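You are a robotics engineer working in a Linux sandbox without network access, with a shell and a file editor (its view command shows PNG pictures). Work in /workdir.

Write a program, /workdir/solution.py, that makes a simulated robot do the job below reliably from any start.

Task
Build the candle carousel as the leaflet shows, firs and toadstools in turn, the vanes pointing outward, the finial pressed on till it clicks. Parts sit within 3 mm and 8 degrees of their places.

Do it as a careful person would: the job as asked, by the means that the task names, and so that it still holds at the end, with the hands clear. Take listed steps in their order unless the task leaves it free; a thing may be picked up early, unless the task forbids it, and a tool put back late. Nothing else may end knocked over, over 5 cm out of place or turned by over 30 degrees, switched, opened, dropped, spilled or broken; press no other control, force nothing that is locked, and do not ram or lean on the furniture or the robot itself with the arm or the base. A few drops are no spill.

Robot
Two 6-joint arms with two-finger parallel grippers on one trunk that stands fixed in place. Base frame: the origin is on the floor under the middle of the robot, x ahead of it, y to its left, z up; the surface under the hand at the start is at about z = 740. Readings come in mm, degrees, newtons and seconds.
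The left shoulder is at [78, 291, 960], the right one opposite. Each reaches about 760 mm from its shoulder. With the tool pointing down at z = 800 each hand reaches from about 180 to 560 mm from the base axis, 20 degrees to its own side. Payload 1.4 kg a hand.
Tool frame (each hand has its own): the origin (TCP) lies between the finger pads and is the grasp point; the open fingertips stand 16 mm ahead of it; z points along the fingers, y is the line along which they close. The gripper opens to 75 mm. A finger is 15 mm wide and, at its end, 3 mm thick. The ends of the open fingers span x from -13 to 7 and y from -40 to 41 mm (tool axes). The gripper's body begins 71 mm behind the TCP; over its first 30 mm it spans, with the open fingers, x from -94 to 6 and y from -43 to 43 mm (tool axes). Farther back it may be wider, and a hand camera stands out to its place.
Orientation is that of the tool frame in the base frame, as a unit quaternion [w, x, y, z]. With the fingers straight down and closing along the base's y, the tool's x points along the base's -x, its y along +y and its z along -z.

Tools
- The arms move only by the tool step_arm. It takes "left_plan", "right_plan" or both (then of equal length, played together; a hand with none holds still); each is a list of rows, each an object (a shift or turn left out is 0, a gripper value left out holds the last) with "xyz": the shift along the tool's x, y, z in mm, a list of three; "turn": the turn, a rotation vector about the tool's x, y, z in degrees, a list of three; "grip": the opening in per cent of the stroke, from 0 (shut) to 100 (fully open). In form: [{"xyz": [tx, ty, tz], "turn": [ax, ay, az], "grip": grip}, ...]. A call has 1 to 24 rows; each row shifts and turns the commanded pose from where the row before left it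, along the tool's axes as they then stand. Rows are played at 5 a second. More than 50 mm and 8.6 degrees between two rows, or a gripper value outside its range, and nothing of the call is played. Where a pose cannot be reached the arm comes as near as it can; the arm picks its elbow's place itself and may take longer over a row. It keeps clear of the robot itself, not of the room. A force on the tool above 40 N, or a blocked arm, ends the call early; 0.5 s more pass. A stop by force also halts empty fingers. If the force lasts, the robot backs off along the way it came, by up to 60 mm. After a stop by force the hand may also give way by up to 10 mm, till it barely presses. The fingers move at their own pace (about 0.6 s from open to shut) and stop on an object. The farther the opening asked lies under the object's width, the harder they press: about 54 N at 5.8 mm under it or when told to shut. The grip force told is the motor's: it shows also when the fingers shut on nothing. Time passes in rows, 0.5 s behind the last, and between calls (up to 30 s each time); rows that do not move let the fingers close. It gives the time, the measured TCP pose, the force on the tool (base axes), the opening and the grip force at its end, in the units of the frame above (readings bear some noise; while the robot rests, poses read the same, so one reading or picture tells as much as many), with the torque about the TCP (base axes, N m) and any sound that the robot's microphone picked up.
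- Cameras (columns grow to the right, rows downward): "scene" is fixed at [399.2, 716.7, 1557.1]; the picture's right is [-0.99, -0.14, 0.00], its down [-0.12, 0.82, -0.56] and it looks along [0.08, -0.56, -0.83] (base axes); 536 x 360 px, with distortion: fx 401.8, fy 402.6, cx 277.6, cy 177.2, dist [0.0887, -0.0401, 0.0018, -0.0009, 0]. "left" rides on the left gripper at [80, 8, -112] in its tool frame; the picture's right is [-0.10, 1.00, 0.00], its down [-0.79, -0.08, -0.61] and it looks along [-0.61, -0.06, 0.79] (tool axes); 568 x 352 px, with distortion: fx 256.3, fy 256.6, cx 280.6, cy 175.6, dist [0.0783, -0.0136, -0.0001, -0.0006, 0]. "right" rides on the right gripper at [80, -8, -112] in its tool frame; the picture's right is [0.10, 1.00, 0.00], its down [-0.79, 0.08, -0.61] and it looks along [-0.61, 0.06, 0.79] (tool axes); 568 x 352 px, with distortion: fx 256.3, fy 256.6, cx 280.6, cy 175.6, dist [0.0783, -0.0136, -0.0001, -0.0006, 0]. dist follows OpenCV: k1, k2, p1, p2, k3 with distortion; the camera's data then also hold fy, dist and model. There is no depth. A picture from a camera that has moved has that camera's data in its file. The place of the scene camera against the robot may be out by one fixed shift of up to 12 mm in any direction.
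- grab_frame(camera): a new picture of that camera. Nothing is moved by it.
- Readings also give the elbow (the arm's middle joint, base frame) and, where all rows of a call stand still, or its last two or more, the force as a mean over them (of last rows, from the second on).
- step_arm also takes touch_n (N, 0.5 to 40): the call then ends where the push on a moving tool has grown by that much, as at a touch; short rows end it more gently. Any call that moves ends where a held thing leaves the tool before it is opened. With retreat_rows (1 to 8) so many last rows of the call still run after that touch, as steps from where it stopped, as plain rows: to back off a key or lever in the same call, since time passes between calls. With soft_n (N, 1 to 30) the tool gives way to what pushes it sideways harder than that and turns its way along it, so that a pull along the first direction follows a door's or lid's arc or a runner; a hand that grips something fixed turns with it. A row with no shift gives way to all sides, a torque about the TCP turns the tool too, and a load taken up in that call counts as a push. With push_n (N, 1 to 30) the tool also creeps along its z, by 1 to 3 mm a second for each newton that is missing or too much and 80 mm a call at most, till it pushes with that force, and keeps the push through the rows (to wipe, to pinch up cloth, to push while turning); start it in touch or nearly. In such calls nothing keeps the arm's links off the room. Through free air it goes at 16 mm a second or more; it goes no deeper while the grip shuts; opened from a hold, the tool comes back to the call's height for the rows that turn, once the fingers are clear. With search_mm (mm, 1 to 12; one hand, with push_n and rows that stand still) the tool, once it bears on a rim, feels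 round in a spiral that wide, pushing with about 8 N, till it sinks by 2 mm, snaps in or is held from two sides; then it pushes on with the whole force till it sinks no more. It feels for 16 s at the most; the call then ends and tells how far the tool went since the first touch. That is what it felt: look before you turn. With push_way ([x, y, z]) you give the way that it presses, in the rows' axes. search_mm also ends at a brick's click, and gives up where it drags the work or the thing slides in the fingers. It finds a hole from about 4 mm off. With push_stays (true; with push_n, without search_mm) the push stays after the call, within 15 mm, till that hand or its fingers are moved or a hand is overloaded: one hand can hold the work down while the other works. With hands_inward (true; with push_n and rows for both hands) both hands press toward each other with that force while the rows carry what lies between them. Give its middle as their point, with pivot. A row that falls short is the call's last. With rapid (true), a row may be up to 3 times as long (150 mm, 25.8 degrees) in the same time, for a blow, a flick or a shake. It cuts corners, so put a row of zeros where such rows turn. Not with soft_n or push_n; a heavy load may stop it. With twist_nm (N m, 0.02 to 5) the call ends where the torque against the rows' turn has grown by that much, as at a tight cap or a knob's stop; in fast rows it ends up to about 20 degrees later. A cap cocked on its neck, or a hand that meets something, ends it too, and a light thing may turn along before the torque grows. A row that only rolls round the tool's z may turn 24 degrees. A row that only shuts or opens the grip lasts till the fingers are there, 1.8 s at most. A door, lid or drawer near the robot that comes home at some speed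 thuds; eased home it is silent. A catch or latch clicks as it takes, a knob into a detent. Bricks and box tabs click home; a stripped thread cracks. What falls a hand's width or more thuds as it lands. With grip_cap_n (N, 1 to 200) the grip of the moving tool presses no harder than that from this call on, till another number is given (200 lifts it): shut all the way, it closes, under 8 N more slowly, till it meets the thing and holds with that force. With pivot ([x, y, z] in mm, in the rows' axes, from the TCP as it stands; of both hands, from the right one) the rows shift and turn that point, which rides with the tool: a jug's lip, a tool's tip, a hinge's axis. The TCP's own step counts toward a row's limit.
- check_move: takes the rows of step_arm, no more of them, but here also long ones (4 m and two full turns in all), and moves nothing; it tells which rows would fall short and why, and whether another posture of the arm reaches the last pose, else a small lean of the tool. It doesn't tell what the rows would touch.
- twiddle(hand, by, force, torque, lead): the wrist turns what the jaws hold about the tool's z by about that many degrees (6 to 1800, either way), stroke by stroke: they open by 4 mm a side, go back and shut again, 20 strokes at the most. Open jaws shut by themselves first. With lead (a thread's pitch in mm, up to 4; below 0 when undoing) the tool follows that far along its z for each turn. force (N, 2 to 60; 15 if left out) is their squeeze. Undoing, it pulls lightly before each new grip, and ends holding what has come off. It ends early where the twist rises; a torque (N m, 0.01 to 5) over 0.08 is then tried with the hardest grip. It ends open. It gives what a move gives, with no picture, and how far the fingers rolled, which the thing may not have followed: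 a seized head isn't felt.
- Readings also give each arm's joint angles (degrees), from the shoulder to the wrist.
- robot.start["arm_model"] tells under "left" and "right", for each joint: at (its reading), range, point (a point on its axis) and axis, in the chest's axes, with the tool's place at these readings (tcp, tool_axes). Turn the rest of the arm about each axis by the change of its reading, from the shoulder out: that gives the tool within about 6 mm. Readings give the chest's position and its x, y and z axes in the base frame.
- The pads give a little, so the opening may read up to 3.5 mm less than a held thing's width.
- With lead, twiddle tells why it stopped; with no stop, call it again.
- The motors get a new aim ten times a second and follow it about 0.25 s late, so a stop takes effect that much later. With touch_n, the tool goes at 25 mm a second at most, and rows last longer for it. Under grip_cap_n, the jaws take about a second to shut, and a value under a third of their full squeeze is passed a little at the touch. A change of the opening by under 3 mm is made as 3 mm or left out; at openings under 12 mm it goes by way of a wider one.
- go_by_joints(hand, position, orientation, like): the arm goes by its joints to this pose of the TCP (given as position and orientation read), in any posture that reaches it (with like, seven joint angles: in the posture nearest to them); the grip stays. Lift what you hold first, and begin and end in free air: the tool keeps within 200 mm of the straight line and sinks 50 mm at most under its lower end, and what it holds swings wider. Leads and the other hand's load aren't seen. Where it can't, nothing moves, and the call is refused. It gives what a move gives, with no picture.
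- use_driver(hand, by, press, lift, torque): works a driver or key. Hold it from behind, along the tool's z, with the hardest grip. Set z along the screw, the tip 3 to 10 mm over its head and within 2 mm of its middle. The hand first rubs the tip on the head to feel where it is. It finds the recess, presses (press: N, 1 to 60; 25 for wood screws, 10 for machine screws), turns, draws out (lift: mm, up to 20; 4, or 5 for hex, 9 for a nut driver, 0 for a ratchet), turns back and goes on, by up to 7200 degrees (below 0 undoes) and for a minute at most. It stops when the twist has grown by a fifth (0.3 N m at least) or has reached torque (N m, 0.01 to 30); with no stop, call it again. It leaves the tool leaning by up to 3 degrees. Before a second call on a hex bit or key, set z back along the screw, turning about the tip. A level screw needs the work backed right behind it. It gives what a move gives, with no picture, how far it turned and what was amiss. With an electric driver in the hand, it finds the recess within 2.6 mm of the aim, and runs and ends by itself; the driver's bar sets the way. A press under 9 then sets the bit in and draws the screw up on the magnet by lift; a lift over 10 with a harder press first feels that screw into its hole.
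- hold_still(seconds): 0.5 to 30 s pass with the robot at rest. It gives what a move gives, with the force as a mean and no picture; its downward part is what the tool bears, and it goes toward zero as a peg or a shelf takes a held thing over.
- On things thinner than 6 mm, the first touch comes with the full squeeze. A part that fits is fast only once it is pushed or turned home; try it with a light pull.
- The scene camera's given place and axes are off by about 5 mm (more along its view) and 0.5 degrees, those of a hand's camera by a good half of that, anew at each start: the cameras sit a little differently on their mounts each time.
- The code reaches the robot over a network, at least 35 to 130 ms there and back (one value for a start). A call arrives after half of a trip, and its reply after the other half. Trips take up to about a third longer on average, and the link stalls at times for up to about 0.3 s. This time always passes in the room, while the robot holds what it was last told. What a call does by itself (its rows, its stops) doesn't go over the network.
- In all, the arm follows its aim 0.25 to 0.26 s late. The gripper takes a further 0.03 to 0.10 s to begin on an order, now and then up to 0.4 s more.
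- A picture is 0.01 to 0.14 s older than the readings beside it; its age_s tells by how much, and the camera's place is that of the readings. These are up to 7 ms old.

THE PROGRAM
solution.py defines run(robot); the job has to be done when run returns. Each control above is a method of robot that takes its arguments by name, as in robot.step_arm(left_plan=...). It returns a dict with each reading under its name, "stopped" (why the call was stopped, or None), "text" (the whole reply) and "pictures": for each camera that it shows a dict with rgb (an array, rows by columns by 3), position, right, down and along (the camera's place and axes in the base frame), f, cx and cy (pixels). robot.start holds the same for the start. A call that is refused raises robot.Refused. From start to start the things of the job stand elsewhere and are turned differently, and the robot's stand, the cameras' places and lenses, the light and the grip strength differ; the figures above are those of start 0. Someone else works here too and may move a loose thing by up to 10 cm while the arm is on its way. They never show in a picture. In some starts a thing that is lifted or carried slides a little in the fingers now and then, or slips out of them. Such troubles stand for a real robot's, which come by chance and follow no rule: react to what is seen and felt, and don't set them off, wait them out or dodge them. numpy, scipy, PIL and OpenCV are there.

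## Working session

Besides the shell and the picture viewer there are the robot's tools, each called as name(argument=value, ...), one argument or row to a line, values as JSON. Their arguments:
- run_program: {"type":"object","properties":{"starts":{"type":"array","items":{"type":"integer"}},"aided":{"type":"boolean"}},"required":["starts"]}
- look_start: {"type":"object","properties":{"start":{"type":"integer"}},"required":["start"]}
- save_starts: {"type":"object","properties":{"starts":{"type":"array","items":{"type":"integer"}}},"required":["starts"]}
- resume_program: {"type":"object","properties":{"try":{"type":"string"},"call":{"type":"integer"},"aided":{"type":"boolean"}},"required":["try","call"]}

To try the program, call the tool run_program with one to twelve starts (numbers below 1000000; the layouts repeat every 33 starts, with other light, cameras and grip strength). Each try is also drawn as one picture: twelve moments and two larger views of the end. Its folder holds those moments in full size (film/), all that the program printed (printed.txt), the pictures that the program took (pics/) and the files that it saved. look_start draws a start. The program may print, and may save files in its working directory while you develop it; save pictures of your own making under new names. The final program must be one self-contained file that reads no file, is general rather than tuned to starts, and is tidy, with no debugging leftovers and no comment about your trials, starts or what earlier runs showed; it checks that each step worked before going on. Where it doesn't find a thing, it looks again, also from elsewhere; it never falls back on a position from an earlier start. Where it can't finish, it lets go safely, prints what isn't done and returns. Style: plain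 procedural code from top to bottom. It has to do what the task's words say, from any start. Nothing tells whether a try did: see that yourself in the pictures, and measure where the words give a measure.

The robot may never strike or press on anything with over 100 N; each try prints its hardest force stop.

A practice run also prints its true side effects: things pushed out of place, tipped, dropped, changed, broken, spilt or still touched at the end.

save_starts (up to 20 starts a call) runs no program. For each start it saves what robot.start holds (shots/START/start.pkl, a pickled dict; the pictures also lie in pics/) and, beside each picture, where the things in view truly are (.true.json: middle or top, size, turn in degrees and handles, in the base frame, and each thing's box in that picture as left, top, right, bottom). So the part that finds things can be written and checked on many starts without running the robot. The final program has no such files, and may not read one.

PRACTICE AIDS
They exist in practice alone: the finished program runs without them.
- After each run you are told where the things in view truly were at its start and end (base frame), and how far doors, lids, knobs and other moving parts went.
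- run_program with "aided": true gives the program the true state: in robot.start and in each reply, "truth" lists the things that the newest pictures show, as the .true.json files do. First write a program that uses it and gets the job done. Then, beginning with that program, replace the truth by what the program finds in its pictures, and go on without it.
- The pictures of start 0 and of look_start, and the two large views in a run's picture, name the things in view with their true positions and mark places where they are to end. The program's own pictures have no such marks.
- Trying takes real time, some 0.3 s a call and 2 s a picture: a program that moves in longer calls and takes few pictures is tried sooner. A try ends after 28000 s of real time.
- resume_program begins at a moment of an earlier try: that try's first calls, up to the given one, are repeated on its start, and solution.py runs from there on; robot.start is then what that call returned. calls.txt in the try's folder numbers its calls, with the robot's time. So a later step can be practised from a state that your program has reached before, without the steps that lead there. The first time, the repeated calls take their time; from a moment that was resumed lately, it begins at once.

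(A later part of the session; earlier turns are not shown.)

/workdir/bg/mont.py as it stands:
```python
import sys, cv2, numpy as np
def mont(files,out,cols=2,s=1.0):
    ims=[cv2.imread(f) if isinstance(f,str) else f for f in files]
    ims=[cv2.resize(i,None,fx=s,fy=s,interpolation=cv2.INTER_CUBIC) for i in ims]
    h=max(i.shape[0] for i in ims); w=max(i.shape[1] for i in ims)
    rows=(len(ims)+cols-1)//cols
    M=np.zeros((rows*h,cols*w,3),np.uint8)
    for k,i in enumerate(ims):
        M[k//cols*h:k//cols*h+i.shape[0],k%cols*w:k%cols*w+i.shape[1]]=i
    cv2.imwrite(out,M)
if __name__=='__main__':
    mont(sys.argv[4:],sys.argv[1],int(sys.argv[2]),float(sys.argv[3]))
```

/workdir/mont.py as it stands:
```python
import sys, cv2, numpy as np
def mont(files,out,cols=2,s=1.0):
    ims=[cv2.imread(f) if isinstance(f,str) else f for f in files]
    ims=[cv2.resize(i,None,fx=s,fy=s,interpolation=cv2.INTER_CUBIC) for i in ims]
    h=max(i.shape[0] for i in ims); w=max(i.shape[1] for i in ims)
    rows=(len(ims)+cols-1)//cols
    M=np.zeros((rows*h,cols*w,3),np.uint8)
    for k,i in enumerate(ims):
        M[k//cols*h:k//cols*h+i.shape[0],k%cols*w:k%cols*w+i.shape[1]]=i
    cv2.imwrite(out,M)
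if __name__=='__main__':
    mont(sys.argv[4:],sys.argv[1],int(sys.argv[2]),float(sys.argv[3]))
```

```bash
cd /workdir; ls; cat fin.py | head -60; python3 fin.py 037; cat sm.sh; cat ll.sh; cat pp.sh
```

```text
__pycache__
ba.py
ba27.pkl
bg
build.sh
cal27.pkl
cal27.py
cams10.pkl
cams27.pkl
cams27b.pkl
ck16.pkl
crop.py
cs.py
dev.py
ds
ds.py
e.py
e1.py
e2.py
e3.py
e4.py
e5.py
ex.py
exp.py
fin.py
final.py
geo.json
geo0.json
harness.py
holes.pkl
kin.py
lg.py
lib.py
ll.sh
make.py
mk.py
mont.py
o1.txt
o2.txt
old
pics
pp.sh
runs
shots
sm.sh
solution.py
src
start0
sub.py
t.py
t10.py
t11.py
t12.py
t13.py
t2.py
t3.py
t4.py
t5.py
t6.py
t7.py
t8.py
t9.py
td.py
th.py
thv.py
tk.py
tp.py
tq.py
tr.py
tr2.py
tv.py
tv2.py
v
vane_views.pkl
vis.py
import glob,sys,re,collections
for d in sorted(glob.glob(f'/workdir/runs/{sys.argv[1]}_start*')):
    K=collections.defaultdict(list)
    for l in open(d+'/log.txt'):
        m=re.search(r'FINAL (.*) r (\S+) z (\S+) tilt (\S+)',l)
        if m: K[m[1].split()[-1] if 'figure' not in m[1] else m[1].split()[0]].append(tuple(map(float,m.groups()[1:])))
    print(d.split('_')[-1],' | '.join(f"{k[:4]}x{len(v)} r{min(x[0] for x in v):.0f}-{max(x[0] for x in v):.0f} z{min(x[1] for x in v):.0f}-{max(x[1] for x in v):.0f} t{max(x[2] for x in v):.0f}" for k,v in K.items()))
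start225 hubx1 r1-1 z162-162 t0 | vanex3 r62-64 z162-163 t4 | firx2 r33-33 z62-62 t0 | candx4 r76-76 z49-49 t0 | turnx1 r1-1 z83-83 t0 | toadx2 r32-34 z54-55 t0 | beamx1 r0-0 z117-117 t0 | pillx2 r68-68 z65-65 t0
start226 hubx1 r1-1 z162-162 t2 | vanex6 r62-64 z160-165 t5 | firx2 r33-33 z62-62 t0 | candx4 r76-76 z49-49 t0 | turnx1 r1-1 z83-83 t0 | toadx2 r33-33 z54-55 t0 | beamx1 r1-1 z117-117 t0 | pillx2 r68-68 z65-65 t0
start228 hubx1 r2-2 z162-162 t1 | vanex3 r62-64 z162-162 t4 | firx2 r33-33 z62-62 t1 | candx4 r76-76 z49-49 t0 | turnx1 r1-1 z83-83 t1 | toadx2 r33-33 z54-55 t1 | beamx1 r1-1 z117-117 t0 | pillx2 r68-68 z65-65 t0
start230 hubx1 r0-0 z162-162 t0 | vanex3 r62-63 z162-163 t3 | firx2 r33-33 z62-62 t0 | candx4 r76-76 z49-49 t0 | turnx1 r0-0 z83-83 t0 | toadx2 r33-33 z54-55 t0 | beamx1 r0-0 z117-117 t0 | pillx2 r68-68 z65-65 t0
start232 hubx1 r1-1 z162-162 t1 | vanex3 r62-64 z162-163 t4 | firx2 r32-32 z62-62 t0 | candx4 r76-76 z49-49 t0 | turnx1 r1-1 z83-83 t0 | toadx2 r33-33 z54-55 t0 | beamx1 r1-1 z118-118 t0 | pillx2 r68-68 z65-65 t0
start233 hubx1 r1-1 z162-162 t0 | vanex3 r63-64 z162-163 t4 | firx2 r32-33 z62-62 t1 | candx4 r76-76 z49-49 t0 | turnx1 r1-1 z83-83 t1 | toadx2 r33-33 z54-55 t1 | beamx1 r1-1 z117-117 t0 | pillx2 r68-68 z65-65 t0
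start247 hubx1 r2-2 z162-162 t1 | vanex3 r62-64 z161-164 t5 | firx2 r33-33 z62-62 t0 | candx4 r76-76 z49-49 t0 | turnx1 r1-1 z83-83 t0 | toadx2 r32-33 z54-55 t0 | beamx1 r1-1 z117-117 t0 | pillx2 r68-69 z65-65 t0
#!/bin/bash
# ./sm.sh RUN : one summary per start of a batch
for d in /workdir/runs/$1_start*; do echo "== $(basename $d) $(grep -- ' -- ' $d/log.txt | tail -1) $(grep END $d/log.txt)"; grep -E "SETBACK|CRASH|Error|STOP| turn |survey" $d/log.txt | cut -c1-${W:-130} | head -${N:-14}; done
#!/bin/bash
# ./ll.sh START [from_call [to_call]] : the newest log of a start without the quiet lines
d=$(ls -d /workdir/runs/*_start$1 | tail -1); grep -v '^\.' $d/log.txt | awk -v a=${2:-0} -v b=${3:-99999} '{n=$1+0} ($1 !~ /^[0-9]+$/) || (n>=a && n<=b)' | cut -c1-${W:-200}
#!/bin/bash
# ./pp.sh START pattern... : montage of debug pictures
d=$(ls -d /workdir/runs/*_start$1 | tail -1); shift; f=""; for p in "$@"; do f="$f $(ls $d/dbg*$p*.png)"; done; echo $f | sed "s#$d/##g"; python3 /workdir/mont.py /workdir/v/a.png 1 ${SC:-0.8} $f
```

```bash
cd /workdir; W=150 ./ll.sh 247 | grep -n -i -E "finial|SETBACK" | head -70; ls runs/037_start247 | head -30
```

```text
457: 1303 fetch finial right 11 14.0 198 at[3.37 0.59 19. ] w24 tilt20 [-223. -273. 3.] 0
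458: 1306 before finial 0.89 50 True [0.1 0. -0.1 0. -0. -0. ]
459: 1312 reached finial 0.9 [-0.5 -1.9 -1.6]
460: 1315 hold finial [(0.84)] 37 22.2 0 [1.3 0.1 -0.1 -0.1 0.9 0. ]
462: 1316 hold finial [(0.86)] 37 22.2 0 [0.2 -0. -0.4 0. 0.2 0. ]
466: 1322 hold finial [(0.55), (0.49)] 92 22.2 0 [0.4 -0.1 -0.9 0.1 -0.3 0.1]
469: 1328 hold finial [(0.87), (0.37)] 85 22.2 0 [0.2 -0.1 -0.4 0.1 -0. 0. ]
473: 1334 hold finial [(0.77), (0.53)] 84 22.2 0 [0.7 -0. -1.1 0.1 -0.2 0.1]
475: 1334 deliver finial right inf None (63, 'at[-5.9 0.22 15.72] w24 tilt44')
476: 1342 hold finial [(0.53), (0.73)] 69 22.2 0 [-0.1 -0.2 0. 0.2 -0.3 -0. ]
477: 1346 hold finial [(0.44), (0.74)] 55 22.2 1 [-0.1 -0. 0.1 0. -0.2 -0. ]
479: 1350 hold finial [(0.62), (0.0)] 30 22.2 1 [-0.4 0.1 0.3 -0.1 -0.1 0. ]
480: 1354 hold finial [(0.57), (0.82)] 49 22.0 0 [0.1 0. 0. 0. -0.1 0. ]
481: 1358 hold finial [(0.65), (0.82)] 52 22.0 0 [0. 0. 0.2 0. -0.2 0. ]
482: 1358 reached finial 0.6 [-1.5 1.3 -19. ]
483: 1359 SETBACK the left hand does not get round the finial 
485: 1360 hold finial [(0.88)] 37 22.0 0 [-0.1 0.1 0.3 -0.1 -0.2 0. ]
487: 1368 hold finial [(0.75), (0.76)] 85 22.0 0 [0.3 -0. -0.4 0.1 -0.4 0.1]
489: 1368 deliver finial right inf None (66, 'at[-1.97 4.15 14.88] w24 tilt41')
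490: 1376 hold finial [(0.68), (0.86)] 76 22.0 1 [0.1 -0. -0.1 0.1 -0.3 0.1]
491: 1380 hold finial [(0.71), (0.88)] 73 22.0 1 [-0. -0. 0. 0. -0.2 0. ]
492: 1384 hold finial [(0.7), (0.25)] 43 22.0 1 [-0. 0.1 -0.4 -0. -0.2 0. ]
493: 1388 hold finial [(0.75), (0.0)] 39 22.0 1 [-0.2 -0.2 -0.1 0.1 -0.1 -0. ]
494: 1388 reached finial 0.7 [0.3 0.8 1.2]
496: 1396 hold finial [(0.81), (0.71)] 50 22.0 0 [0.9 -0.1 -1.1 0.1 0.3 0. ]
498: 1398 hold finial [(0.8)] 40 22.0 0 [-0.2 0. 0.3 -0. -0.1 -0. ]
501: 1404 hold finial [(0.62), (0.77)] 85 22.0 0 [-0.2 0.2 0.6 0.5 -1.3 -0.3]
504: 1404 deliver finial left 4.0 None None
505: 1410 hold finial [(0.8), (0.74)] 66 22.0 0 [-0.4 0.1 0.7 -0. -0.3 -0.1]
506: 1410 hold finial [(0.84), (0.8)] 65 22.0 0 [0.3 -0. -0.4 0. -0.1 -0.1]
522: 1457 SETBACK the finial does not go home 
526: 1470 hold finial [(0.9)] 38 22.0 0 [0.1 0. -0.2 -0. 0. 0. ]
528: 1478 hold finial [(0.63), (0.74)] 78 22.0 0 [0.1 0. -0.1 0.3 -0.9 -0.2]
531: 1478 deliver finial left 10.5 None None
532: 1484 hold finial [(0.75), (0.52)] 66 22.0 1 [-1.1 -0.3 1.3 0.2 0.3 0.2]
533: 1484 hold finial [(0.81), (0.76)] 65 22.0 0 [0.2 0.2 -0.1 -0.2 0.1 0. ]
548: 1529 SETBACK the finial does not go home 
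552: 1543 hold finial [(0.89)] 39 22.0 0 [0.3 -0. -0.5 0. 0.1 0. ]
554: 1550 hold finial [(0.68), (0.73)] 82 22.0 0 [0.1 0. -0.3 -0.1 -0.3 -0.2]
557: 1550 deliver finial left 17.1 None None
558: 1556 hold finial [(0.76), (0.81)] 55 22.0 0 [-0.7 0.1 0.8 -0. -0.3 0. ]
559: 1556 hold finial [(0.76), (0.86)] 55 22.0 0 [0. -0. -0.1 0. -0. 0. ]
572: 1624 SETBACK the finial does not go home 
576: 1637 hold finial [(0.86)] 41 22.0 0 [0.6 0. -0.7 -0. 0.2 0. ]
578: 1645 hold finial [(0.62), (0.74)] 85 22.0 1 [0.4 -0. -0.6 -0.1 -1.1 -0.4]
581: 1645 deliver finial left 18.8 None None
582: 1651 hold finial [(0.8), (0.81)] 65 22.0 0 [-0.7 0. 0.9 -0. -0.2 0. ]
583: 1651 hold finial [(0.79), (0.8)] 64 22.0 0 [0. 0. -0. -0. 0. 0.]
594: 1698 SETBACK the finial does not go home 
598: 1709 hold finial [(0.88)] 40 21.9 0 [0.5 -0.1 -0.8 0.1 0.1 0. ]
600: 1716 hold finial [(0.62), (0.78)] 86 21.9 1 [0.3 -0.1 -0.3 -0.3 -1.4 -0.5]
605: 1721 hold finial [(0.62), (0.69)] 91 21.9 0 [0.2 0.2 -0.4 -0.6 -0.6 -0.3]
607: 1721 deliver finial left 30.2 None None
608: 1727 hold finial [(0.85), (0.75)] 57 21.9 1 [-0.6 -0.2 1.3 0.1 -0.1 0.1]
609: 1727 hold finial [(0.83), (0.82)] 57 21.9 1 [-0.1 -0. 0.2 -0. -0.2 -0. ]
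621: 1762 SETBACK the finial does not go home 
625: 1773 hold finial [(0.9)] 38 21.9 0 [0.3 0. -0.5 -0.1 0.1 0. ]
629: 1779 hold finial [(0.72), (0.69)] 78 21.9 1 [0.3 -0.1 -0.3 -0. -1. -0.3]
631: 1779 deliver finial left 26.5 None None
632: 1785 hold finial [(0.85), (0.59)] 73 21.9 0 [-0.8 0. 0.9 0. 0.4 0.1]
633: 1785 hold finial [(0.83), (0.72)] 64 21.9 0 [-0. 0. 0. 0. 0.1 0. ]
642: 1818 left finial 0.77 80 [0.2 0. 0.1 -0.2 0.3 -0. ] [([-0.33, -0.19, 137.72, 0.83, -1.62, -97.13])]
calls.txt
ck0002.pkl
ck0056.pkl
ck0071.pkl
ck0113.pkl
ck0126.pkl
ck0149.pkl
ck0162.pkl
ck0186.pkl
ck0204.pkl
ck0263.pkl
ck0282.pkl
ck0294.pkl
ck0321.pkl
ck0335.pkl
ck0364.pkl
ck0380.pkl
ck0410.pkl
ck0423.pkl
ck0446.pkl
ck0459.pkl
ck0485.pkl
ck0498.pkl
ck0522.pkl
ck0536.pkl
ck0568.pkl
ck0581.pkl
ck0605.pkl
ck0642.pkl
ck0658.pkl
```

```bash
cd /workdir; python3 make.py; wc final.py; grep -n "^def " src/j_steps.py src/k_run.py
```

```text
2874 lines; 0 over 120
unused top: [] twice: set()
shape UNDEFINED {'flat'}
node UNDEFINED {'more'}
unread fields: set()
  2874  18798 142503 final.py
src/j_steps.py:5:def reach_for(job, hand, part, grasp, measure):
src/j_steps.py:31:def back_off(job, hand):
src/j_steps.py:37:def close_on(job, hand, part, grasp, width):
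src/j_steps.py:45:def open_and_leave(job, hand, width):
src/j_steps.py:51:def draw_up(job, hand, height):
src/j_steps.py:69:def roomiest_gap(job, hand, tool, part, least):
src/j_steps.py:86:def let_go(job, hand, part, width):
src/j_steps.py:94:def take(job, pick):
src/j_steps.py:128:def fingers_apart(giver, tool, width):
src/j_steps.py:135:def hand_over(job, giver, swap):
src/j_steps.py:166:def lay_down(job, hand):
src/j_steps.py:195:def height_over(goal, part):
src/j_steps.py:199:def observe(job, hand, goal, depth, guides, anew=False):
src/j_steps.py:210:def line_up(job, hand, goal, height, guides, tremble):
src/j_steps.py:238:def enter(job, hand, goal, depth, guides, tremble=4.2, enough=1.8):
src/j_steps.py:260:def thread_beam(job, hand, pose, guides):
src/j_steps.py:270:def push_home(job, hand, goal, depth, guides):
src/j_steps.py:291:def is_home(part):
src/j_steps.py:298:def unseat(job, part):
src/j_steps.py:304:def sitting_match(job, part, views):
src/j_steps.py:315:def examine(job, part):
src/j_steps.py:331:def set_on(job, hand, seating):
src/j_steps.py:362:def presence(job, part, views):
src/j_steps.py:370:def review(job):
src/j_steps.py:395:def turn_wheel(job, stroke):
src/j_steps.py:415:def lean(job):
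src/j_steps.py:420:def set_upright(job):
src/j_steps.py:447:def inspect_wheel(job, hand, wheel):
src/k_run.py:12:def still_due(job, kinds):
src/k_run.py:16:def stroke_toward_robot(job, seats):
src/k_run.py:22:def fetch(job, kinds):
src/k_run.py:55:def deliver(job, hand):
src/k_run.py:93:def advance(job, kinds):
src/k_run.py:115:def build(job):
src/k_run.py:140:def finish(job):
src/k_run.py:156:def run(robot):
```

```bash
cd /workdir; sed -n 195,362p src/j_steps.py; W=190 ./ll.sh 247 1400 1530; W=190 ./ll.sh 247 1780 1830; grep -n -i click runs/037_start247/texts.txt | tail -8 | cut -c1-200
```

```text
def height_over(goal, part):
    return world(part)[2, 3] - world(goal)[2, 3]


def observe(job, hand, goal, depth, guides, anew=False):
    """Brings the other camera to watch a goal, and finds the held part and the guides in both cameras' views."""
    mouth = world(goal)[:3, 3] + (depth + 8) * UP
    view = watch(job, other(job, hand), mouth, height_over(goal, hand.held) + 3, anew)
    views = [look(job, hand), view]
    check_hold(job, hand, views)
    follow_wheels(job, views, guides)
    check_hold(job, hand, views, guides)
    PICTURE('over', views, mouth, [hand.held, *guides])  #DEV


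def line_up(job, hand, goal, height, guides, tremble):
    """Brings the held part to a height right over its goal, again and again, aiming off by its last miss."""
    part = hand.held
    mouths = block((-68, 0, 68), 0, 0) if part.kind == 'beam' else np.zeros((1, 3))

    def wanted(rise):
        poses = world(goal) @ SYMMETRY[part.kind]
        return at(0, 0, rise) @ poses[norm(turn_vector(poses @ inv(world(part)))).argmin()] @ inv(part.T)

    path, blocked = run_up(hand, wanted(height + 3), 9 * UP, tremble), 0
    log = []  #DEV
    for gain in (1, 0.8, 0.5, 0.4, 0.35, 0.3, 0.3):
        if not (follow(job, hand, path[:1], 12) if norm(path[0] - hand.aim) > 4 else True) or not play(job, hand, path):
            raise Setback(f'the {part.kind} was stopped over its place')
        check_hold(job, hand, both_views(job), guides, (0.7, 1))
        miss = apply(world(part), mouths) - apply(wanted(height) @ part.T, mouths)
        log.append(miss[len(miss) // 2].round(1))  #DEV
        aside, above = norm(miss[:, :2]).max(), miss[:, 2].mean()
        if aside < 0.8 and above < 2.5 or aside < 2.5 and above < -5.5:
            break
        blocked = blocked + 1 if above > 6 else 0
        if blocked > 1 and gain < 0.6:
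            DEBUG('line_up', *log, hand.aim - hand.q, hand.force)  #DEV
            raise Setback(f'something is in the way of the {part.kind}')
        path += gain * np.nan_to_num(joints_for(hand, wanted(height)) - hand.q)
    DEBUG('line_up', *log)  #DEV


def enter(job, hand, goal, depth, guides, tremble=4.2, enough=1.8):
    """Gets the held part's peg into its hole, or its hole onto its peg, which it meets so far above its goal."""
    part = hand.held
    for anew in (False, True, False, True):
        line_up(job, hand, goal, depth + 2, guides, tremble)
        for push, rows, wiggle in ((height_over(goal, part) - depth + 5, 2, 0), (1, 4, 2.5), (3, 3, 1.5)):
            sink(job, hand, push, rows, wiggle)
            check_hold(job, hand, both_views(job), guides, (0.7, 1))
            DEBUG('entry', offset(world(goal), world(part))[:3] - depth * UP, hand.force)  #DEV
            inside, aside = depth - height_over(goal, part), norm(offset(world(goal), world(part))[:2])
            if inside > enough + 1.5 * ramp(aside, 1.2, 2.2):
                return
            if wiggle and inside < 1.5:
                break
        glide(job, hand, at(0, 0, 10) @ tool_pose(hand))
        if anew:
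            observe(job, hand, goal, depth, guides, anew)
        else:
            follow_wheels(job, both_views(job), guides)
    raise Setback(f'the {part.kind} does not go into its place')


def thread_beam(job, hand, pose, guides):
    """Lowers the beam over the spindle's tip to just above the pillars. Returns its goal on their pins."""
    turntable, pillars = seated(job, 'turntable')[0], seated(job, 'pillar')
    tip = node(frame(apply(turntable.T, 150 * UP) * (1, 1, 0)) @ pose)
    enter(job, hand, tip, SEATS['beam'].depth, guides, enough=3.5)
    goal = node(frame(np.mean([apply(pillar.T, 118 * UP) for pillar in pillars], 0) * (1, 1, 0)) @ pose)
    glide(job, hand, at(0, 0, 24) @ goal.T @ inv(hand.held.T), 4)
    return goal


def push_home(job, hand, goal, depth, guides):
    """Pushes the held part down, ever harder, until the pictures show it home or the finial has clicked."""
    part = hand.held
    sink(job, hand, height_over(goal, part) + 2, 8, 1.8)
    easy = hand.aim
    for force in PUSHES[part.kind]:
        press(job, hand, easy, force)
        if part.kind == 'finial' and job.clicked:
            DEBUG('clicked', force)  #DEV
            return
        check_hold(job, hand, both_views(job), guides, (0.7, 1))
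        DEBUG('pushed', force, offset(world(goal), world(part)), hand.force, job.clicked, hand.q.round())  #DEV
        height, aside = height_over(goal, part), norm(offset(world(goal), world(part))[:2])
        if part.kind != 'finial' and height < 1.3 and aside < 8:
            return
        if aside > 8 or aside > 3 and height > depth / 2:
            break
    if aside > 8 or height > 3.5 or part.kind == 'finial':
        raise Setback(f'the {part.kind} does not go home')


def is_home(part):
    """Whether a seated part is on its seat."""
    pose = inv(part.seat.T) @ part.T
    turned = norm(turn_vector(pose)) if part.kind in ('vane', 'beam') else angle(pose[:3, 2], UP)
    return norm(apply(pose, SEATS[part.kind].depth * UP / 2) - SEATS[part.kind].depth * UP / 2) < 2.5 and turned < 7.5


def unseat(job, part):
    for rider in riders(job, part):
        forget(job, rider)
    part.T, part.parent, part.seat, part.steady = world(part), None, None, False


def sitting_match(job, part, views):
    """Fits a part, from its seat on, to the views. Returns how well it then matches them."""
    guides, part.T = [part.parent] if part.parent else [], part.seat.T.copy()
    follow_wheels(job, views, [part, *guides])
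    others = [body for body in with_riders(job, guides) if body is not part]
    match, count = agreement(fit_together(job, views, others, [loose(part, spread(1.5, 3))], (5, 3, 2, 1.2)), part)
    DEBUG('left', part.kind, round(match, 2), count, offset(part.seat.T, part.T), [offset(np.eye(4), g.T) for g in guides])  #DEV
    PICTURE('left', views[:2], apply(world(part), SEATS[part.kind].depth * UP), [part, *guides])  #DEV
    return match if count > 15 else SEEN


def examine(job, part):
    """Checks that a part which was let go is on its seat, in doubt from all sides. If not, it counts as loose."""
    match = sitting_match(job, part, both_views(job))
    if part.kind == 'finial' and job.clicked:
        return
    if match < SEEN or not is_home(part):
        match = sitting_match(job, part, look_round(job, world(part)[:3, 3]))
    if match < SEEN - 0.06:
        forget(job, part)
        raise Setback(f'the {part.kind} is not on its seat')
    if not is_home(part):
        unseat(job, part)
        raise Setback(f'the {part.kind} does not sit right')
    part.steady = part.kind in ('pillar', 'candle', 'beam')


def set_on(job, hand, seating):
    """Sets the held part on a seat, with the other hand's camera watching, and lets go of it."""
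    part, seat = hand.held, seating.seat
    guides = seated(job, *GUIDES.get(part.kind, []))
    set_world(seat, seating.T)
    rest(job, other(job, hand))
    above = joints_for(hand, frame(np.outer(seat.depth + np.array([22, 18, 14]), UP)) @ seating.T @ inv(part.T))
    travel(job, hand, above[np.minimum(joint_room(above), 0).argmax()])
    observe(job, hand, seat, seat.depth, guides)
    if plan_seating(job, hand, [seat], 1.8).cost == np.inf or norm(offset(seating.T, world(seat))[:3]) > 12:
        raise Setback(f'the {part.kind} has slid, or its seat has turned away')
    goal, depth = seat, seat.depth
    job.clicked &= part.kind != 'finial'
    try:
        if part.kind == 'beam':
            goal, depth = thread_beam(job, hand, seating.T, guides), 12.1
        elif part.kind == 'hub':
            goal = node(frame(apply(guides[0].T, 150 * UP) * (1, 1, 0)) @ seating.T)
        enter(job, hand, goal, depth, guides, 3 if part.kind == 'beam' else 4.2)
        push_home(job, hand, goal, depth, guides)
    except Setback:
        job.unsure, part.studied = True, False
        if hand.held and height_over(seat, part) < seat.depth + 8:
            draw_up(job, hand, seat.depth + 18 - height_over(seat, part))
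        raise
    play(job, hand, [hand.q])
    hand.held, part.T, part.parent, part.seat = None, seat.T.copy(), seat.parent, seat
    let_go(job, hand, part, hand.width)
    examine(job, part)


def presence(job, part, views):
 1404 look left [((0.0), 0), ((0.0), 0)] [0. 0. 0. 0. 0. 0.]
 1404 hold finial [(0.62), (0.77)] 85 22.0 0 [-0.2 0.2 0.6 0.5 -1.3 -0.3]
 1404 hole 1.84 40.0 48.0 68.0
 1404 hole 1.81 118.0 25.0 123.0
 1404 deliver finial left 4.0 None None
 1410 hold finial [(0.8), (0.74)] 66 22.0 0 [-0.4 0.1 0.7 -0. -0.3 -0.1]
 1410 hold finial [(0.84), (0.8)] 65 22.0 0 [0.3 -0. -0.4 0. -0.1 -0.1]
 1418 line_up [-7.2 0.1 1.5] [0.1 0.6 2.2]
 1421 entry [-0.4 -1.2 -0.1] [0.8 -0.6 0.7]
 1424 entry [-0.5 0.4 -1.9] [1. -0.4 1.1]
 1428 pushed 6 [-0.4 0.5 6.2 -1.4 -2.4 0.8] [-1.1 0.3 1.2] False [-45. 47. -30. 37. 26. 73.]
 1431 pushed 12 [-0.5 0.5 5.9 -1.7 -2.5 0.7] [-0.9 0.8 3.1] False [-45. 47. -30. 37. 26. 73.]
 1434 pushed 16 [-0.5 0.6 6. -1.4 -1.1 1.2] [-2.3 2.4 0.3] False [-45. 47. -30. 38. 26. 73.]
 1437 pushed 20 [-0.5 0.5 5.9 -1.6 -1.1 1. ] [-0.9 0. 1. ] False [-46. 47. -30. 38. 26. 73.]
 1440 pushed 24 [-0.7 0.5 5.7 -2.1 -1.2 1.9] [-3.9 4.3 1.5] False [-46. 47. -29. 37. 26. 73.]
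 1441 STOP left stopped in row 10 (left hand): the arm was blocked (hand on something outside); the commanded pose is now the measured one ['stopped in row 10 (left hand): the arm was blocke
 1444 pushed 28 [-0.4 -1.1 7.9 -1.7 -3.2 1.7] [-1.3 0.6 0.3] False [-46. 47. -30. 37. 26. 73.]
 1445 STOP left stopped in row 11 (left hand): the arm was blocked (hand on something outside); the commanded pose is now the measured one ['stopped in row 11 (left hand): the arm was blocke
 1448 pushed 32 [0.4 1.3 8.2 -1.3 -6.3 4.2] [-2.9 2.4 -0.5] False [-45. 48. -31. 38. 27. 73.]
 1451 pushed 20 [-0.4 0.8 6.2 -3.9 -6.9 4.3] [-5.3 4.4 1.6] False [-45. 48. -32. 38. 26. 73.]
 1452 STOP left stopped in row 10 (left hand): the arm was blocked (hand on something outside); the commanded pose is now the measured one ['stopped in row 10 (left hand): the arm was blocke
 1455 pushed 32 [0.3 1.5 8.6 -2.6 -7.5 5.6] [0. 0.9 0. ] False [-45. 48. -31. 37. 27. 73.]
 1457 SETBACK the finial does not go home 
 1457 -- 1886s cpu416 433MB 19 seated
 1469 review 4 can 0.94/54 can 0.84/107 can 0.87/114 can 0.94/21 >> 0.91/61 pil 0.72/198 pil 0.77/129 toa 0.82/28 toa 0.77/138 fir 0.69/164 fir 0.69/162 van 0.72/580 van 0.77/486 van 0.70/15
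 1469 -- 1898s cpu418 433MB 19 seated
 1470 hold finial [(0.9)] 38 22.0 0 [0.1 0. -0.2 -0. 0. 0. ]
 1471 hole 1.68 101.0 51.0 109.0
 1478 hold finial [(0.63), (0.74)] 78 22.0 0 [0.1 0. -0.1 0.3 -0.9 -0.2]
 1478 hole 1.81 18.0 24.0 74.0
 1478 hole 1.65 113.0 28.0 127.0
 1478 deliver finial left 10.5 None None
 1484 hold finial [(0.75), (0.52)] 66 22.0 1 [-1.1 -0.3 1.3 0.2 0.3 0.2]
 1484 hold finial [(0.81), (0.76)] 65 22.0 0 [0.2 0.2 -0.1 -0.2 0.1 0. ]
 1493 line_up [-1.9 -0.6 -1.3] [0.6 -1.4 9.3] [-0.3 0.1 -4.8]
 1496 entry [-0.2 0. -2.9] [2.2 -2.4 2.3]
 1500 pushed 6 [-0.3 0.4 4.8 -0.2 -0.4 0.7] [-5. 4.1 0.9] False [-42. 45. -28. 38. 13. 88.]
 1503 pushed 12 [-0.4 0.5 4.6 0.5 0.2 0.5] [-2.3 2.9 1.7] False [-42. 44. -27. 38. 13. 88.]
 1506 pushed 16 [-0.5 0.5 4.6 0.4 -0. 0.1] [-2.5 1.5 2. ] False [-42. 44. -27. 37. 14. 87.]
 1509 pushed 20 [-0.4 0.5 4.8 0.5 0.8 -0.3] [-1. 0.8 0.8] False [-42. 45. -28. 39. 13. 88.]
 1512 pushed 24 [-0.4 0.5 4.6 0.6 0.4 -0.2] [1. -0.8 2.9] False [-42. 44. -27. 38. 14. 88.]
 1513 STOP left stopped in row 10 (left hand): the arm was blocked (hand on something outside); the commanded pose is now the measured one ['stopped in row 10 (left hand): the arm was blocke
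 1516 pushed 28 [1.1 0.9 6.9 -0.3 -1.7 1.3] [-2.4 1.5 -1.2] False [-42. 44. -27. 37. 13. 88.]
 1517 STOP left stopped in row 11 (left hand): the arm was blocked (hand on something outside); the commanded pose is now the measured one ['stopped in row 11 (left hand): the arm was blocke
 1520 pushed 32 [0.2 0.9 6. 1.2 0.5 3.5] [-2.2 1.8 -1.6] False [-42. 44. -27. 38. 14. 88.]
 1523 pushed 20 [-0.1 0.6 5.1 0.5 -0.5 3.2] [1.1 -0.8 2. ] False [-42. 44. -27. 38. 13. 88.]
 1524 STOP left stopped in row 11 (left hand): the arm was blocked (hand on something outside); the commanded pose is now the measured one ['stopped in row 11 (left hand): the arm was blocke
 1527 pushed 32 [2.8 2.7 7.8 -0.3 -2.3 6.4] [-3. 2.7 0.3] False [-42. 44. -27. 37. 15. 87.]
 1529 SETBACK the finial does not go home 
 1529 -- 1997s cpu427 433MB 19 seated
 1785 hold finial [(0.85), (0.59)] 73 21.9 0 [-0.8 0. 0.9 0. 0.4 0.1]
 1785 hold finial [(0.83), (0.72)] 64 21.9 0 [-0. 0. 0. 0. 0.1 0. ]
 1796 line_up [0.4 -0.8 3. ] [-1.4 -0.1 -1.2] [0.4 0.2 -3.1]
 1799 entry [-0.3 0.3 -2.8] [3.6 -4.2 1.6]
 1803 pushed 6 [-0.6 0.3 4.8 1.3 -0.8 0.2] [-2.1 2.6 -0.3] False [-46. 54. -44. 51. 29. 74.]
 1806 pushed 12 [-0.5 0.4 4.7 1.2 -1.4 1. ] [-3.1 3.6 -0.5] False [-46. 54. -44. 51. 29. 75.]
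 1809 pushed 16 [-0.7 0.3 4.7 -0. -0.6 1. ] [-1.3 1.6 0.7] False [-46. 55. -45. 51. 29. 75.]
 1812 pushed 20 [-0.7 0.3 4.7 0.6 -0.3 1.7] [1.1 -2.3 0.9] False [-46. 54. -44. 51. 29. 74.]
 1813 text ['heard: snap']
 1813 clicked 24
 1818 left finial 0.77 80 [0.2 0. 0.1 -0.2 0.3 -0. ] [([-0.33, -0.19, 137.72, 0.83, -1.62, -97.13])]
 1818 -- 2440s cpu470 433MB 20 seated
```

```bash
cd /workdir; cat src/k_run.py; cat harness.py
```

```text
# ---------------------------------------------------------------- the job

STEPS = [('turntable',), ('fir', 'toadstool'), ('pillar',), ('candle',), ('beam',), ('hub',), ('vane',), ('finial',)]
TROUBLES = (Setback, ValueError, IndexError)  # the last two: a fit or a search had nothing to go on
PATIENCE = 25
MOST_LEAN = 3.8
ASIDE = np.array([40.0, -25, 5, 75, 0, 0])


def still_due(job, kinds):
    return [kind for kind in kinds if len(seated(job, kind)) < COUNTS[kind]]


def stroke_toward_robot(job, seats):
    """A stroke that turns a wheel so that one of its seats comes nearer to the robot, or None."""
    degrees = min([(340 - np.degrees(np.arctan2(*world(seat)[1::-1, 3]))) % 360 - 180 for seat in seats], key=abs)
    return plan_stroke(job, seats[0].parent, degrees) if abs(degrees) > 15 else None


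def fetch(job, kinds):
    """Takes the part that is the easiest to set, or first turns its wheel if its seats are hard to get at.

    Vanes behind the bare base are moved before the building begins. Of the parts that are due, those on the carousel
    go first, and so do vanes close to it, before the fan hangs over them.
    """
    early = plan_early_pick(job) if job.early_picks < 4 and not seated(job, *SEATS) else None
    if early:
        DEBUG('fetch early', early.hand.name, round(early.effort), describe(early), apply(early.part.T, early.part.shape.middle).round())  #DEV
        job.early_picks += 1
        take(job, early)
        return
    if 'finial' in kinds and not lying(job, 'finial')[0].studied:
        study_finial(job, lying(job, 'finial')[0])
    close = [part for part in lying(job, *kinds) if norm(world(part)[:2, 3]) < 90
             or part.kind == 'vane' and norm(apply(part.T, part.shape.middle)) < 205]
    close = [part for part in close if part.kind == close[0].kind]
    pick = close and plan_pick(job, close, next_seats(job, close[0].kind))
    if not pick or pick.onward == np.inf:
        picks = [plan_pick(job, lying(job, kind), next_seats(job, kind)) for kind in kinds if lying(job, kind)]
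        pick = min(filter(None, picks), key=pick_cost, default=None)
    if pick is None:
        forget(job, RANDOM.choice(lying(job, *kinds)))
        raise Setback(f'there is no way to take a {kinds[0]}')
    DEBUG('fetch', pick.part.kind, pick.hand.name, round(pick.effort), np.round(pick.onward), pick.number, describe(pick), apply(pick.part.T, pick.part.shape.middle).round(), round(angle(pick.part.T[:3, 2], UP)))  #DEV
    awkward = pick.part.kind in ('fir', 'toadstool', 'vane') and pick.onward > TOO_DEAR
    stroke = stroke_toward_robot(job, free_seats(job, pick.part.kind)) if awkward else None
    if stroke:
        turn_wheel(job, stroke)
    else:
        take(job, pick)


def deliver(job, hand):
    """Sets the held part, or first passes it to the other hand, or lays it down to take it anew."""
    part = hand.held
    match = check_hold(job, hand, [look(job, hand)])
    if part.kind == 'finial':
        if apply(part.T, BALL * UP)[2] > 13:
            lay_down(job, hand)
            raise Setback('the finial has slid to the fingertips')
        if not part.studied:
            find_hole(job, hand)
        match = float(part.hole_seen)
    elif match < (0.33 if part.studied else 0.5) or not part.studied and hand.gap < 4:
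        match = study_hold(job, hand)
    if match < 0.36:
        lay_down(job, hand)
        raise Setback(f'it is not to be seen how the {part.kind} sits in the hand')
    seats = next_seats(job, part.kind)
    seating = plan_seating(job, hand, seats)
    least = min(seating.cost, 3 * TOO_DEAR)
    stroke = plan_turn(job, hand, seats, least) if seats[0].parent and least > TURN_COST + 8 else None
    least = stroke.cost if stroke else least
    swap = plan_swap(job, hand, seats, least) if least > SWAP_COST + 10 else None
    DEBUG('deliver', part.kind, hand.name, round(seating.cost, 1), stroke and round(stroke.cost, 1), swap and (round(swap.cost), describe(swap)))  #DEV
    if swap:
        hand_over(job, hand, swap)
    elif stroke:
        turn_wheel(job, stroke)
    elif seating.cost < np.inf:
        set_on(job, hand, seating)
        if part.kind in WHEELS:
            rest(job, other(job, hand))
            inspect_wheel(job, hand, part)
        job.unsure |= part.kind == 'finial'
    else:
        lay_down(job, hand)
        raise Setback(f'the {part.kind} cannot be set from this grasp')


def advance(job, kinds):
    """Does the next thing toward setting the parts of the kinds."""
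    holders = [hand for hand in job.hands if hand.held]
    job.last_seen = job.last_seen if any(missing(job, kind) for kind in COUNTS) else None
    if job.unsure:
        review(job)
    elif not kinds:
        set_upright(job)
    elif holders and job.last_seen is None:
        due = holders[0].held.kind in kinds or holders[0].held.kind == 'vane' and seated(job, 'hub')
        (deliver if due and holders[0].setbacks < 7 else lay_down)(job, holders[0])
    elif not lying(job, *kinds) or job.last_seen is not None:
        thorough = job.last_seen is None
        search(job)
        for hand in job.hands:
            hand.meetings = meeting_tools(job, hand)
        if thorough and not lying(job, *kinds):
            raise Setback(f'no {kinds[0]} is to be seen')
    else:
        fetch(job, kinds)


def build(job):
    """Works through the leaflet's steps until all are done, or until there is no more progress."""
    most = 0
    for _ in range(350):
        step = next((step for step in STEPS if still_due(job, step)), STEPS[-1])
        if len(seated(job, *SEATS)) > most:
            most, job.setbacks = len(seated(job, *SEATS)), 0
        done = not still_due(job, step) and not job.unsure and (norm(lean(job)) < MOST_LEAN or job.rightings > 2)
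        if done or job.setbacks > PATIENCE:
            return
        CHECKPOINT(job)  #DEV
        reviewing = job.unsure
        try:
            advance(job, still_due(job, step))
        except (*TROUBLES, job.robot.Refused) as trouble:
            print('Setback:', trouble)
            DEBUG('SETBACK', trouble, '' if isinstance(trouble, Setback) else 'CRASH ' + __import__('traceback').format_exc())  #DEV
            job.setbacks += 1
            for hand in job.hands:
                hand.setbacks += 1
                if norm(hand.aim - REST * (hand.side, 1, 1, 1, 1, 1)) > 1:
                    hand.shunned.append(hand.q)
                    job.unsure |= most > 0 and not reviewing and norm(tool_pose(hand)[:3, 3] - 90 * UP) < 150


def finish(job):
    """Lets go of what is held, takes the hands clear and tells what is left undone."""
    for hand in job.hands:
        try:
            if hand.held:
                lay_down(job, hand)
            travel(job, hand, ASIDE * (hand.side, 1, 1, 1, 1, 1))
        except (*TROUBLES, job.robot.Refused) as trouble:
            print('Setback:', trouble)
    undone = {kind: COUNTS[kind] - len(seated(job, kind)) for kind in still_due(job, COUNTS)}
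    if undone:
        print(f'Not done: these parts are not in their places: {undone}')
    else:
        print('The carousel is built.' if job.clicked else 'Not done: the finial is on, but was not heard to click.')


def run(robot):
    job = new_job(robot)
    for hand in job.hands:
        follow(job, hand, [REST * (hand.side, 1, 1, 1, 1, 1)])
    build(job)
    finish(job)


REVIEW = []  #DEV
DEBUG = FOUND = PICTURE = CHECKPOINT = odd = describe = lambda *a, **k: None  #DEV
"""Development harness: logs, debug pictures and checkpoints round lib.run."""
import sys,os,time,pickle,collections,traceback,re,resource,glob
os.environ['OMP_NUM_THREADS']=os.environ['OPENBLAS_NUM_THREADS']='1'
from dev import *
cv2.setNumThreads(1)
S=Bag(n=0,pic=0,t0=time.time(),views=collections.deque(maxlen=4),log=None,job=None,stop=None,texts=None)
def odd(r): return [l for l in r['text'].split('\n') if l.strip() and not l.startswith(('stops so far','time_s','left_','right_','chest','left joints','right joints'))]
class Count:
    def __init__(s,robot): s.robot=robot; s.start=robot.start; s.Refused=robot.Refused
    def __getattr__(s,name):
        def call(**kw):
            S.n+=1; r=getattr(s.robot,name)(**kw)
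            if name!='grab_frame':
                print(S.n,name,*[(k,len(v)) for k,v in kw.items() if 'plan' in k],r['time_s'],r['left_finger_gap'],r['right_finger_gap'],r['left_force'],r['right_force'],odd(r),file=S.texts,flush=True)
                if not r['stopped'] and odd(r): debug('text',odd(r))
            if r.get('truth'): lean(r['truth'])
            return r
        return call
def lean(truth):
    c=[t['centre'] for t in truth if t['name']=='small candle']
    if len(c)==4 and np.ptp(c,axis=0)[:2].min()>90 and np.ptp(c,axis=0)[2]<3: S.centre=np.mean(c,0)*(1,1,0)+(0,0,749)
    if getattr(S,'centre',None) is None: return
    t=' '.join(f"{t['name'].split()[-1][:3]}{fmt(t['centre']-S.centre)}/{t['tilt']}" for t in truth if t['name'].split()[-1] in ('turntable','pillar','beam','hub','finial') and norm((t['centre']-S.centre)[:2])<80)
    if S.job and seated(S.job,'finial'):
        for x in truth:
            c=x['centre']-S.centre; S.final={k:v for k,v in getattr(S,'final',{}).items() if k[0]!=x['name'] or norm(np.array(k[1])-c)>25}; S.final[(x['name'],tuple(c))]=x['tilt']
    if t!=getattr(S,'lean',None) and 'bea' in t: S.lean=t; debug('TRUE',t,quiet=True)
def fmt(a):
    s=np.array2string(a,precision=1,suppress_small=True,separator=' ',max_line_width=300) if isinstance(a,np.ndarray) else str(a)
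    return re.sub(r'\[ ','[',re.sub(r' +',' ',re.sub(r'np\.(float|int)\d+|array|np\.','',s)))
def debug(*a,quiet=False):
    print('.' if quiet else '',S.n,*map(fmt,a),file=S.log,flush=True)
    if a[0]=='SETBACK': dump(f'sb{S.n:04d}.pkl',views=[Bag(**{**vars(v),'image':None,'likeness':None,'ridges':None}) for v in S.views])
FIXED=dict(SHAPES,kit=KIT,stand=STAND,body=BODY,palm=PALM,f1=FINGERS[1],f2=FINGERS[-1]); IDS={id(v):k for k,v in FIXED.items()}
class Pick(pickle.Pickler):
    def persistent_id(s,o): return IDS.get(id(o))
class Unpick(pickle.Unpickler):
    def persistent_load(s,k): return FIXED[k]
def dump(f,**more):
    job=S.job; r=job.robot; job.robot=None; Pick(open(f,'wb')).dump((job,S.n,more)); job.robot=r
def picture(tag,views,target,bodies,r=50):
    if not views: return
    ims=[crop(v,target,r,300,[S.job.kit,*bodies],scene(S.job)) for v in views]+[crop(v,target,r,300) for v in views]
    show(ims,len(ims),1,f'dbg{S.n:04d}_{tag}.png')
class Done(BaseException): pass
def checkpoint(job):
    S.job=job; dump(f'ck{S.n:04d}.pkl')
    debug('--',f'{time.time()-S.t0:.0f}s cpu{time.process_time():.0f} {resource.getrusage(0).ru_maxrss>>10}MB',sum(p.seat is not None for p in job.parts),'seated')
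    if S.stop and S.stop(job): raise Done
def restore(f):
    job,n,more=Unpick(open(f,'rb')).load(); job.kit.shape=KIT; job.unsure=getattr(job,'unsure',False); job.setbacks=getattr(job,'setbacks',0); job.early_picks=getattr(job,'early_picks',0); job.rightings=getattr(job,'rightings',0)
    for h in job.hands: h.setbacks=getattr(h,'setbacks',0)
    for p in job.parts: p.shape=SHAPES[p.kind]; p.studied=getattr(p,'studied',False)
    for v in more.get('views',[]): v.image=cv2.GaussianBlur(v.rgb.astype(np.float32),(0,0),0.6); v.likeness=colour_maps(v); v.marks=getattr(v,'marks',[])
    return job,n,more
def hooks(log):
    S.log=log; lib.DEBUG,lib.PICTURE,lib.CHECKPOINT,lib.odd,lib.describe=debug,picture,checkpoint,odd,describe
def main(robot,stop=None,resume=None,before=None):
    hooks(open('log.txt','w')); S.texts=open('texts.txt','w'); S.stop=stop; R=Count(robot); old=lib.look
    def look_(job,hand):
        v=old(job,hand); S.views.append(v); return v
    lib.look=look_
    try:
        if robot.start['time_s']>0:
            job,S.n,_=restore(resume); job.robot=R; S.job=job; record(job,robot.start) if 'left_position' in robot.start else None
            if before: before(job)
            lib.build(job); lib.finish(job)
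        elif before:
            job=S.job=new_job(R); before(job); lib.build(job); lib.finish(job)
        else: lib.run(R)
    except Done: debug('stopped early')
    except Exception: debug('CRASH',traceback.format_exc()); dump('crash.pkl',views=[Bag(**{**vars(v),'image':None,'likeness':None,'ridges':None}) for v in S.views])
    for (name,c),t in sorted(getattr(S,'final',{}).items()): debug('FINAL',name,'r',round(norm(np.array(c[:2])),1),'z',round(c[2],1),'tilt',t,quiet=True)
    debug('END',f'{time.time()-S.t0:.0f}s')
def pic_of(d,n):
    G=[int(l.split()[0]) for l in open(d+'/calls.txt') if 'grab_frame' in l]
    F=sorted([f for f in glob.glob(d+'/pics/*.json') if not os.path.basename(f).startswith('000') and 'true' not in f],key=lambda f:int(os.path.basename(f).split('_')[0]))
    f=[F[G.index(n)-len(G)]]
    p=json.load(open(f[0])); p['rgb']=cv2.imread(f[0][:-4]+'png')[...,::-1].copy(); return f[0].split('_')[-1][:-5],p
def views_at(run,calls,ck=None):
    """The job of the last checkpoint before the calls, with the hands where the pictures of these calls were taken."""
    d=rundir(run); cks=sorted(glob.glob(d+'/ck*.pkl')); f=f'{d}/{ck}' if ck else [c for c in cks if int(c[-8:-4])<=calls[0]][-1]
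    job,_,_=restore(f); S.job=job; gaps={}
    for l in open(d+'/texts.txt'):
        if int(l.split()[0])<calls[0]: gaps=re.findall(r'([\d.]+) ([\d.]+) \[',l)[0]
    pics=[pic_of(d,n) for n in calls]
    for name,p in pics:
        h=job.hands[name=='right']
        cam=frame(p['position'],Rotation.from_matrix(np.transpose([p['right'],p['down'],p['along']])).as_matrix())
        st=pickle.load(open('/workdir/shots/0/start.pkl','rb')); m=new_hand(st,name,h.side).mount
        h.q=h.aim=solve_joints(inv(h.foot)@cam@inv(m))
    for h,g in zip(job.hands,gaps):
        h.gap=float(g); h.tool=node(tool_pose(h))
        if h.held: h.held.parent=h.tool
    V=[]
    for name,p in pics:
        job.robot=Bag(grab_frame=lambda camera:dict(pictures={camera:p})); V.append(look(job,job.hands[name=='right']))
    return job,V
```

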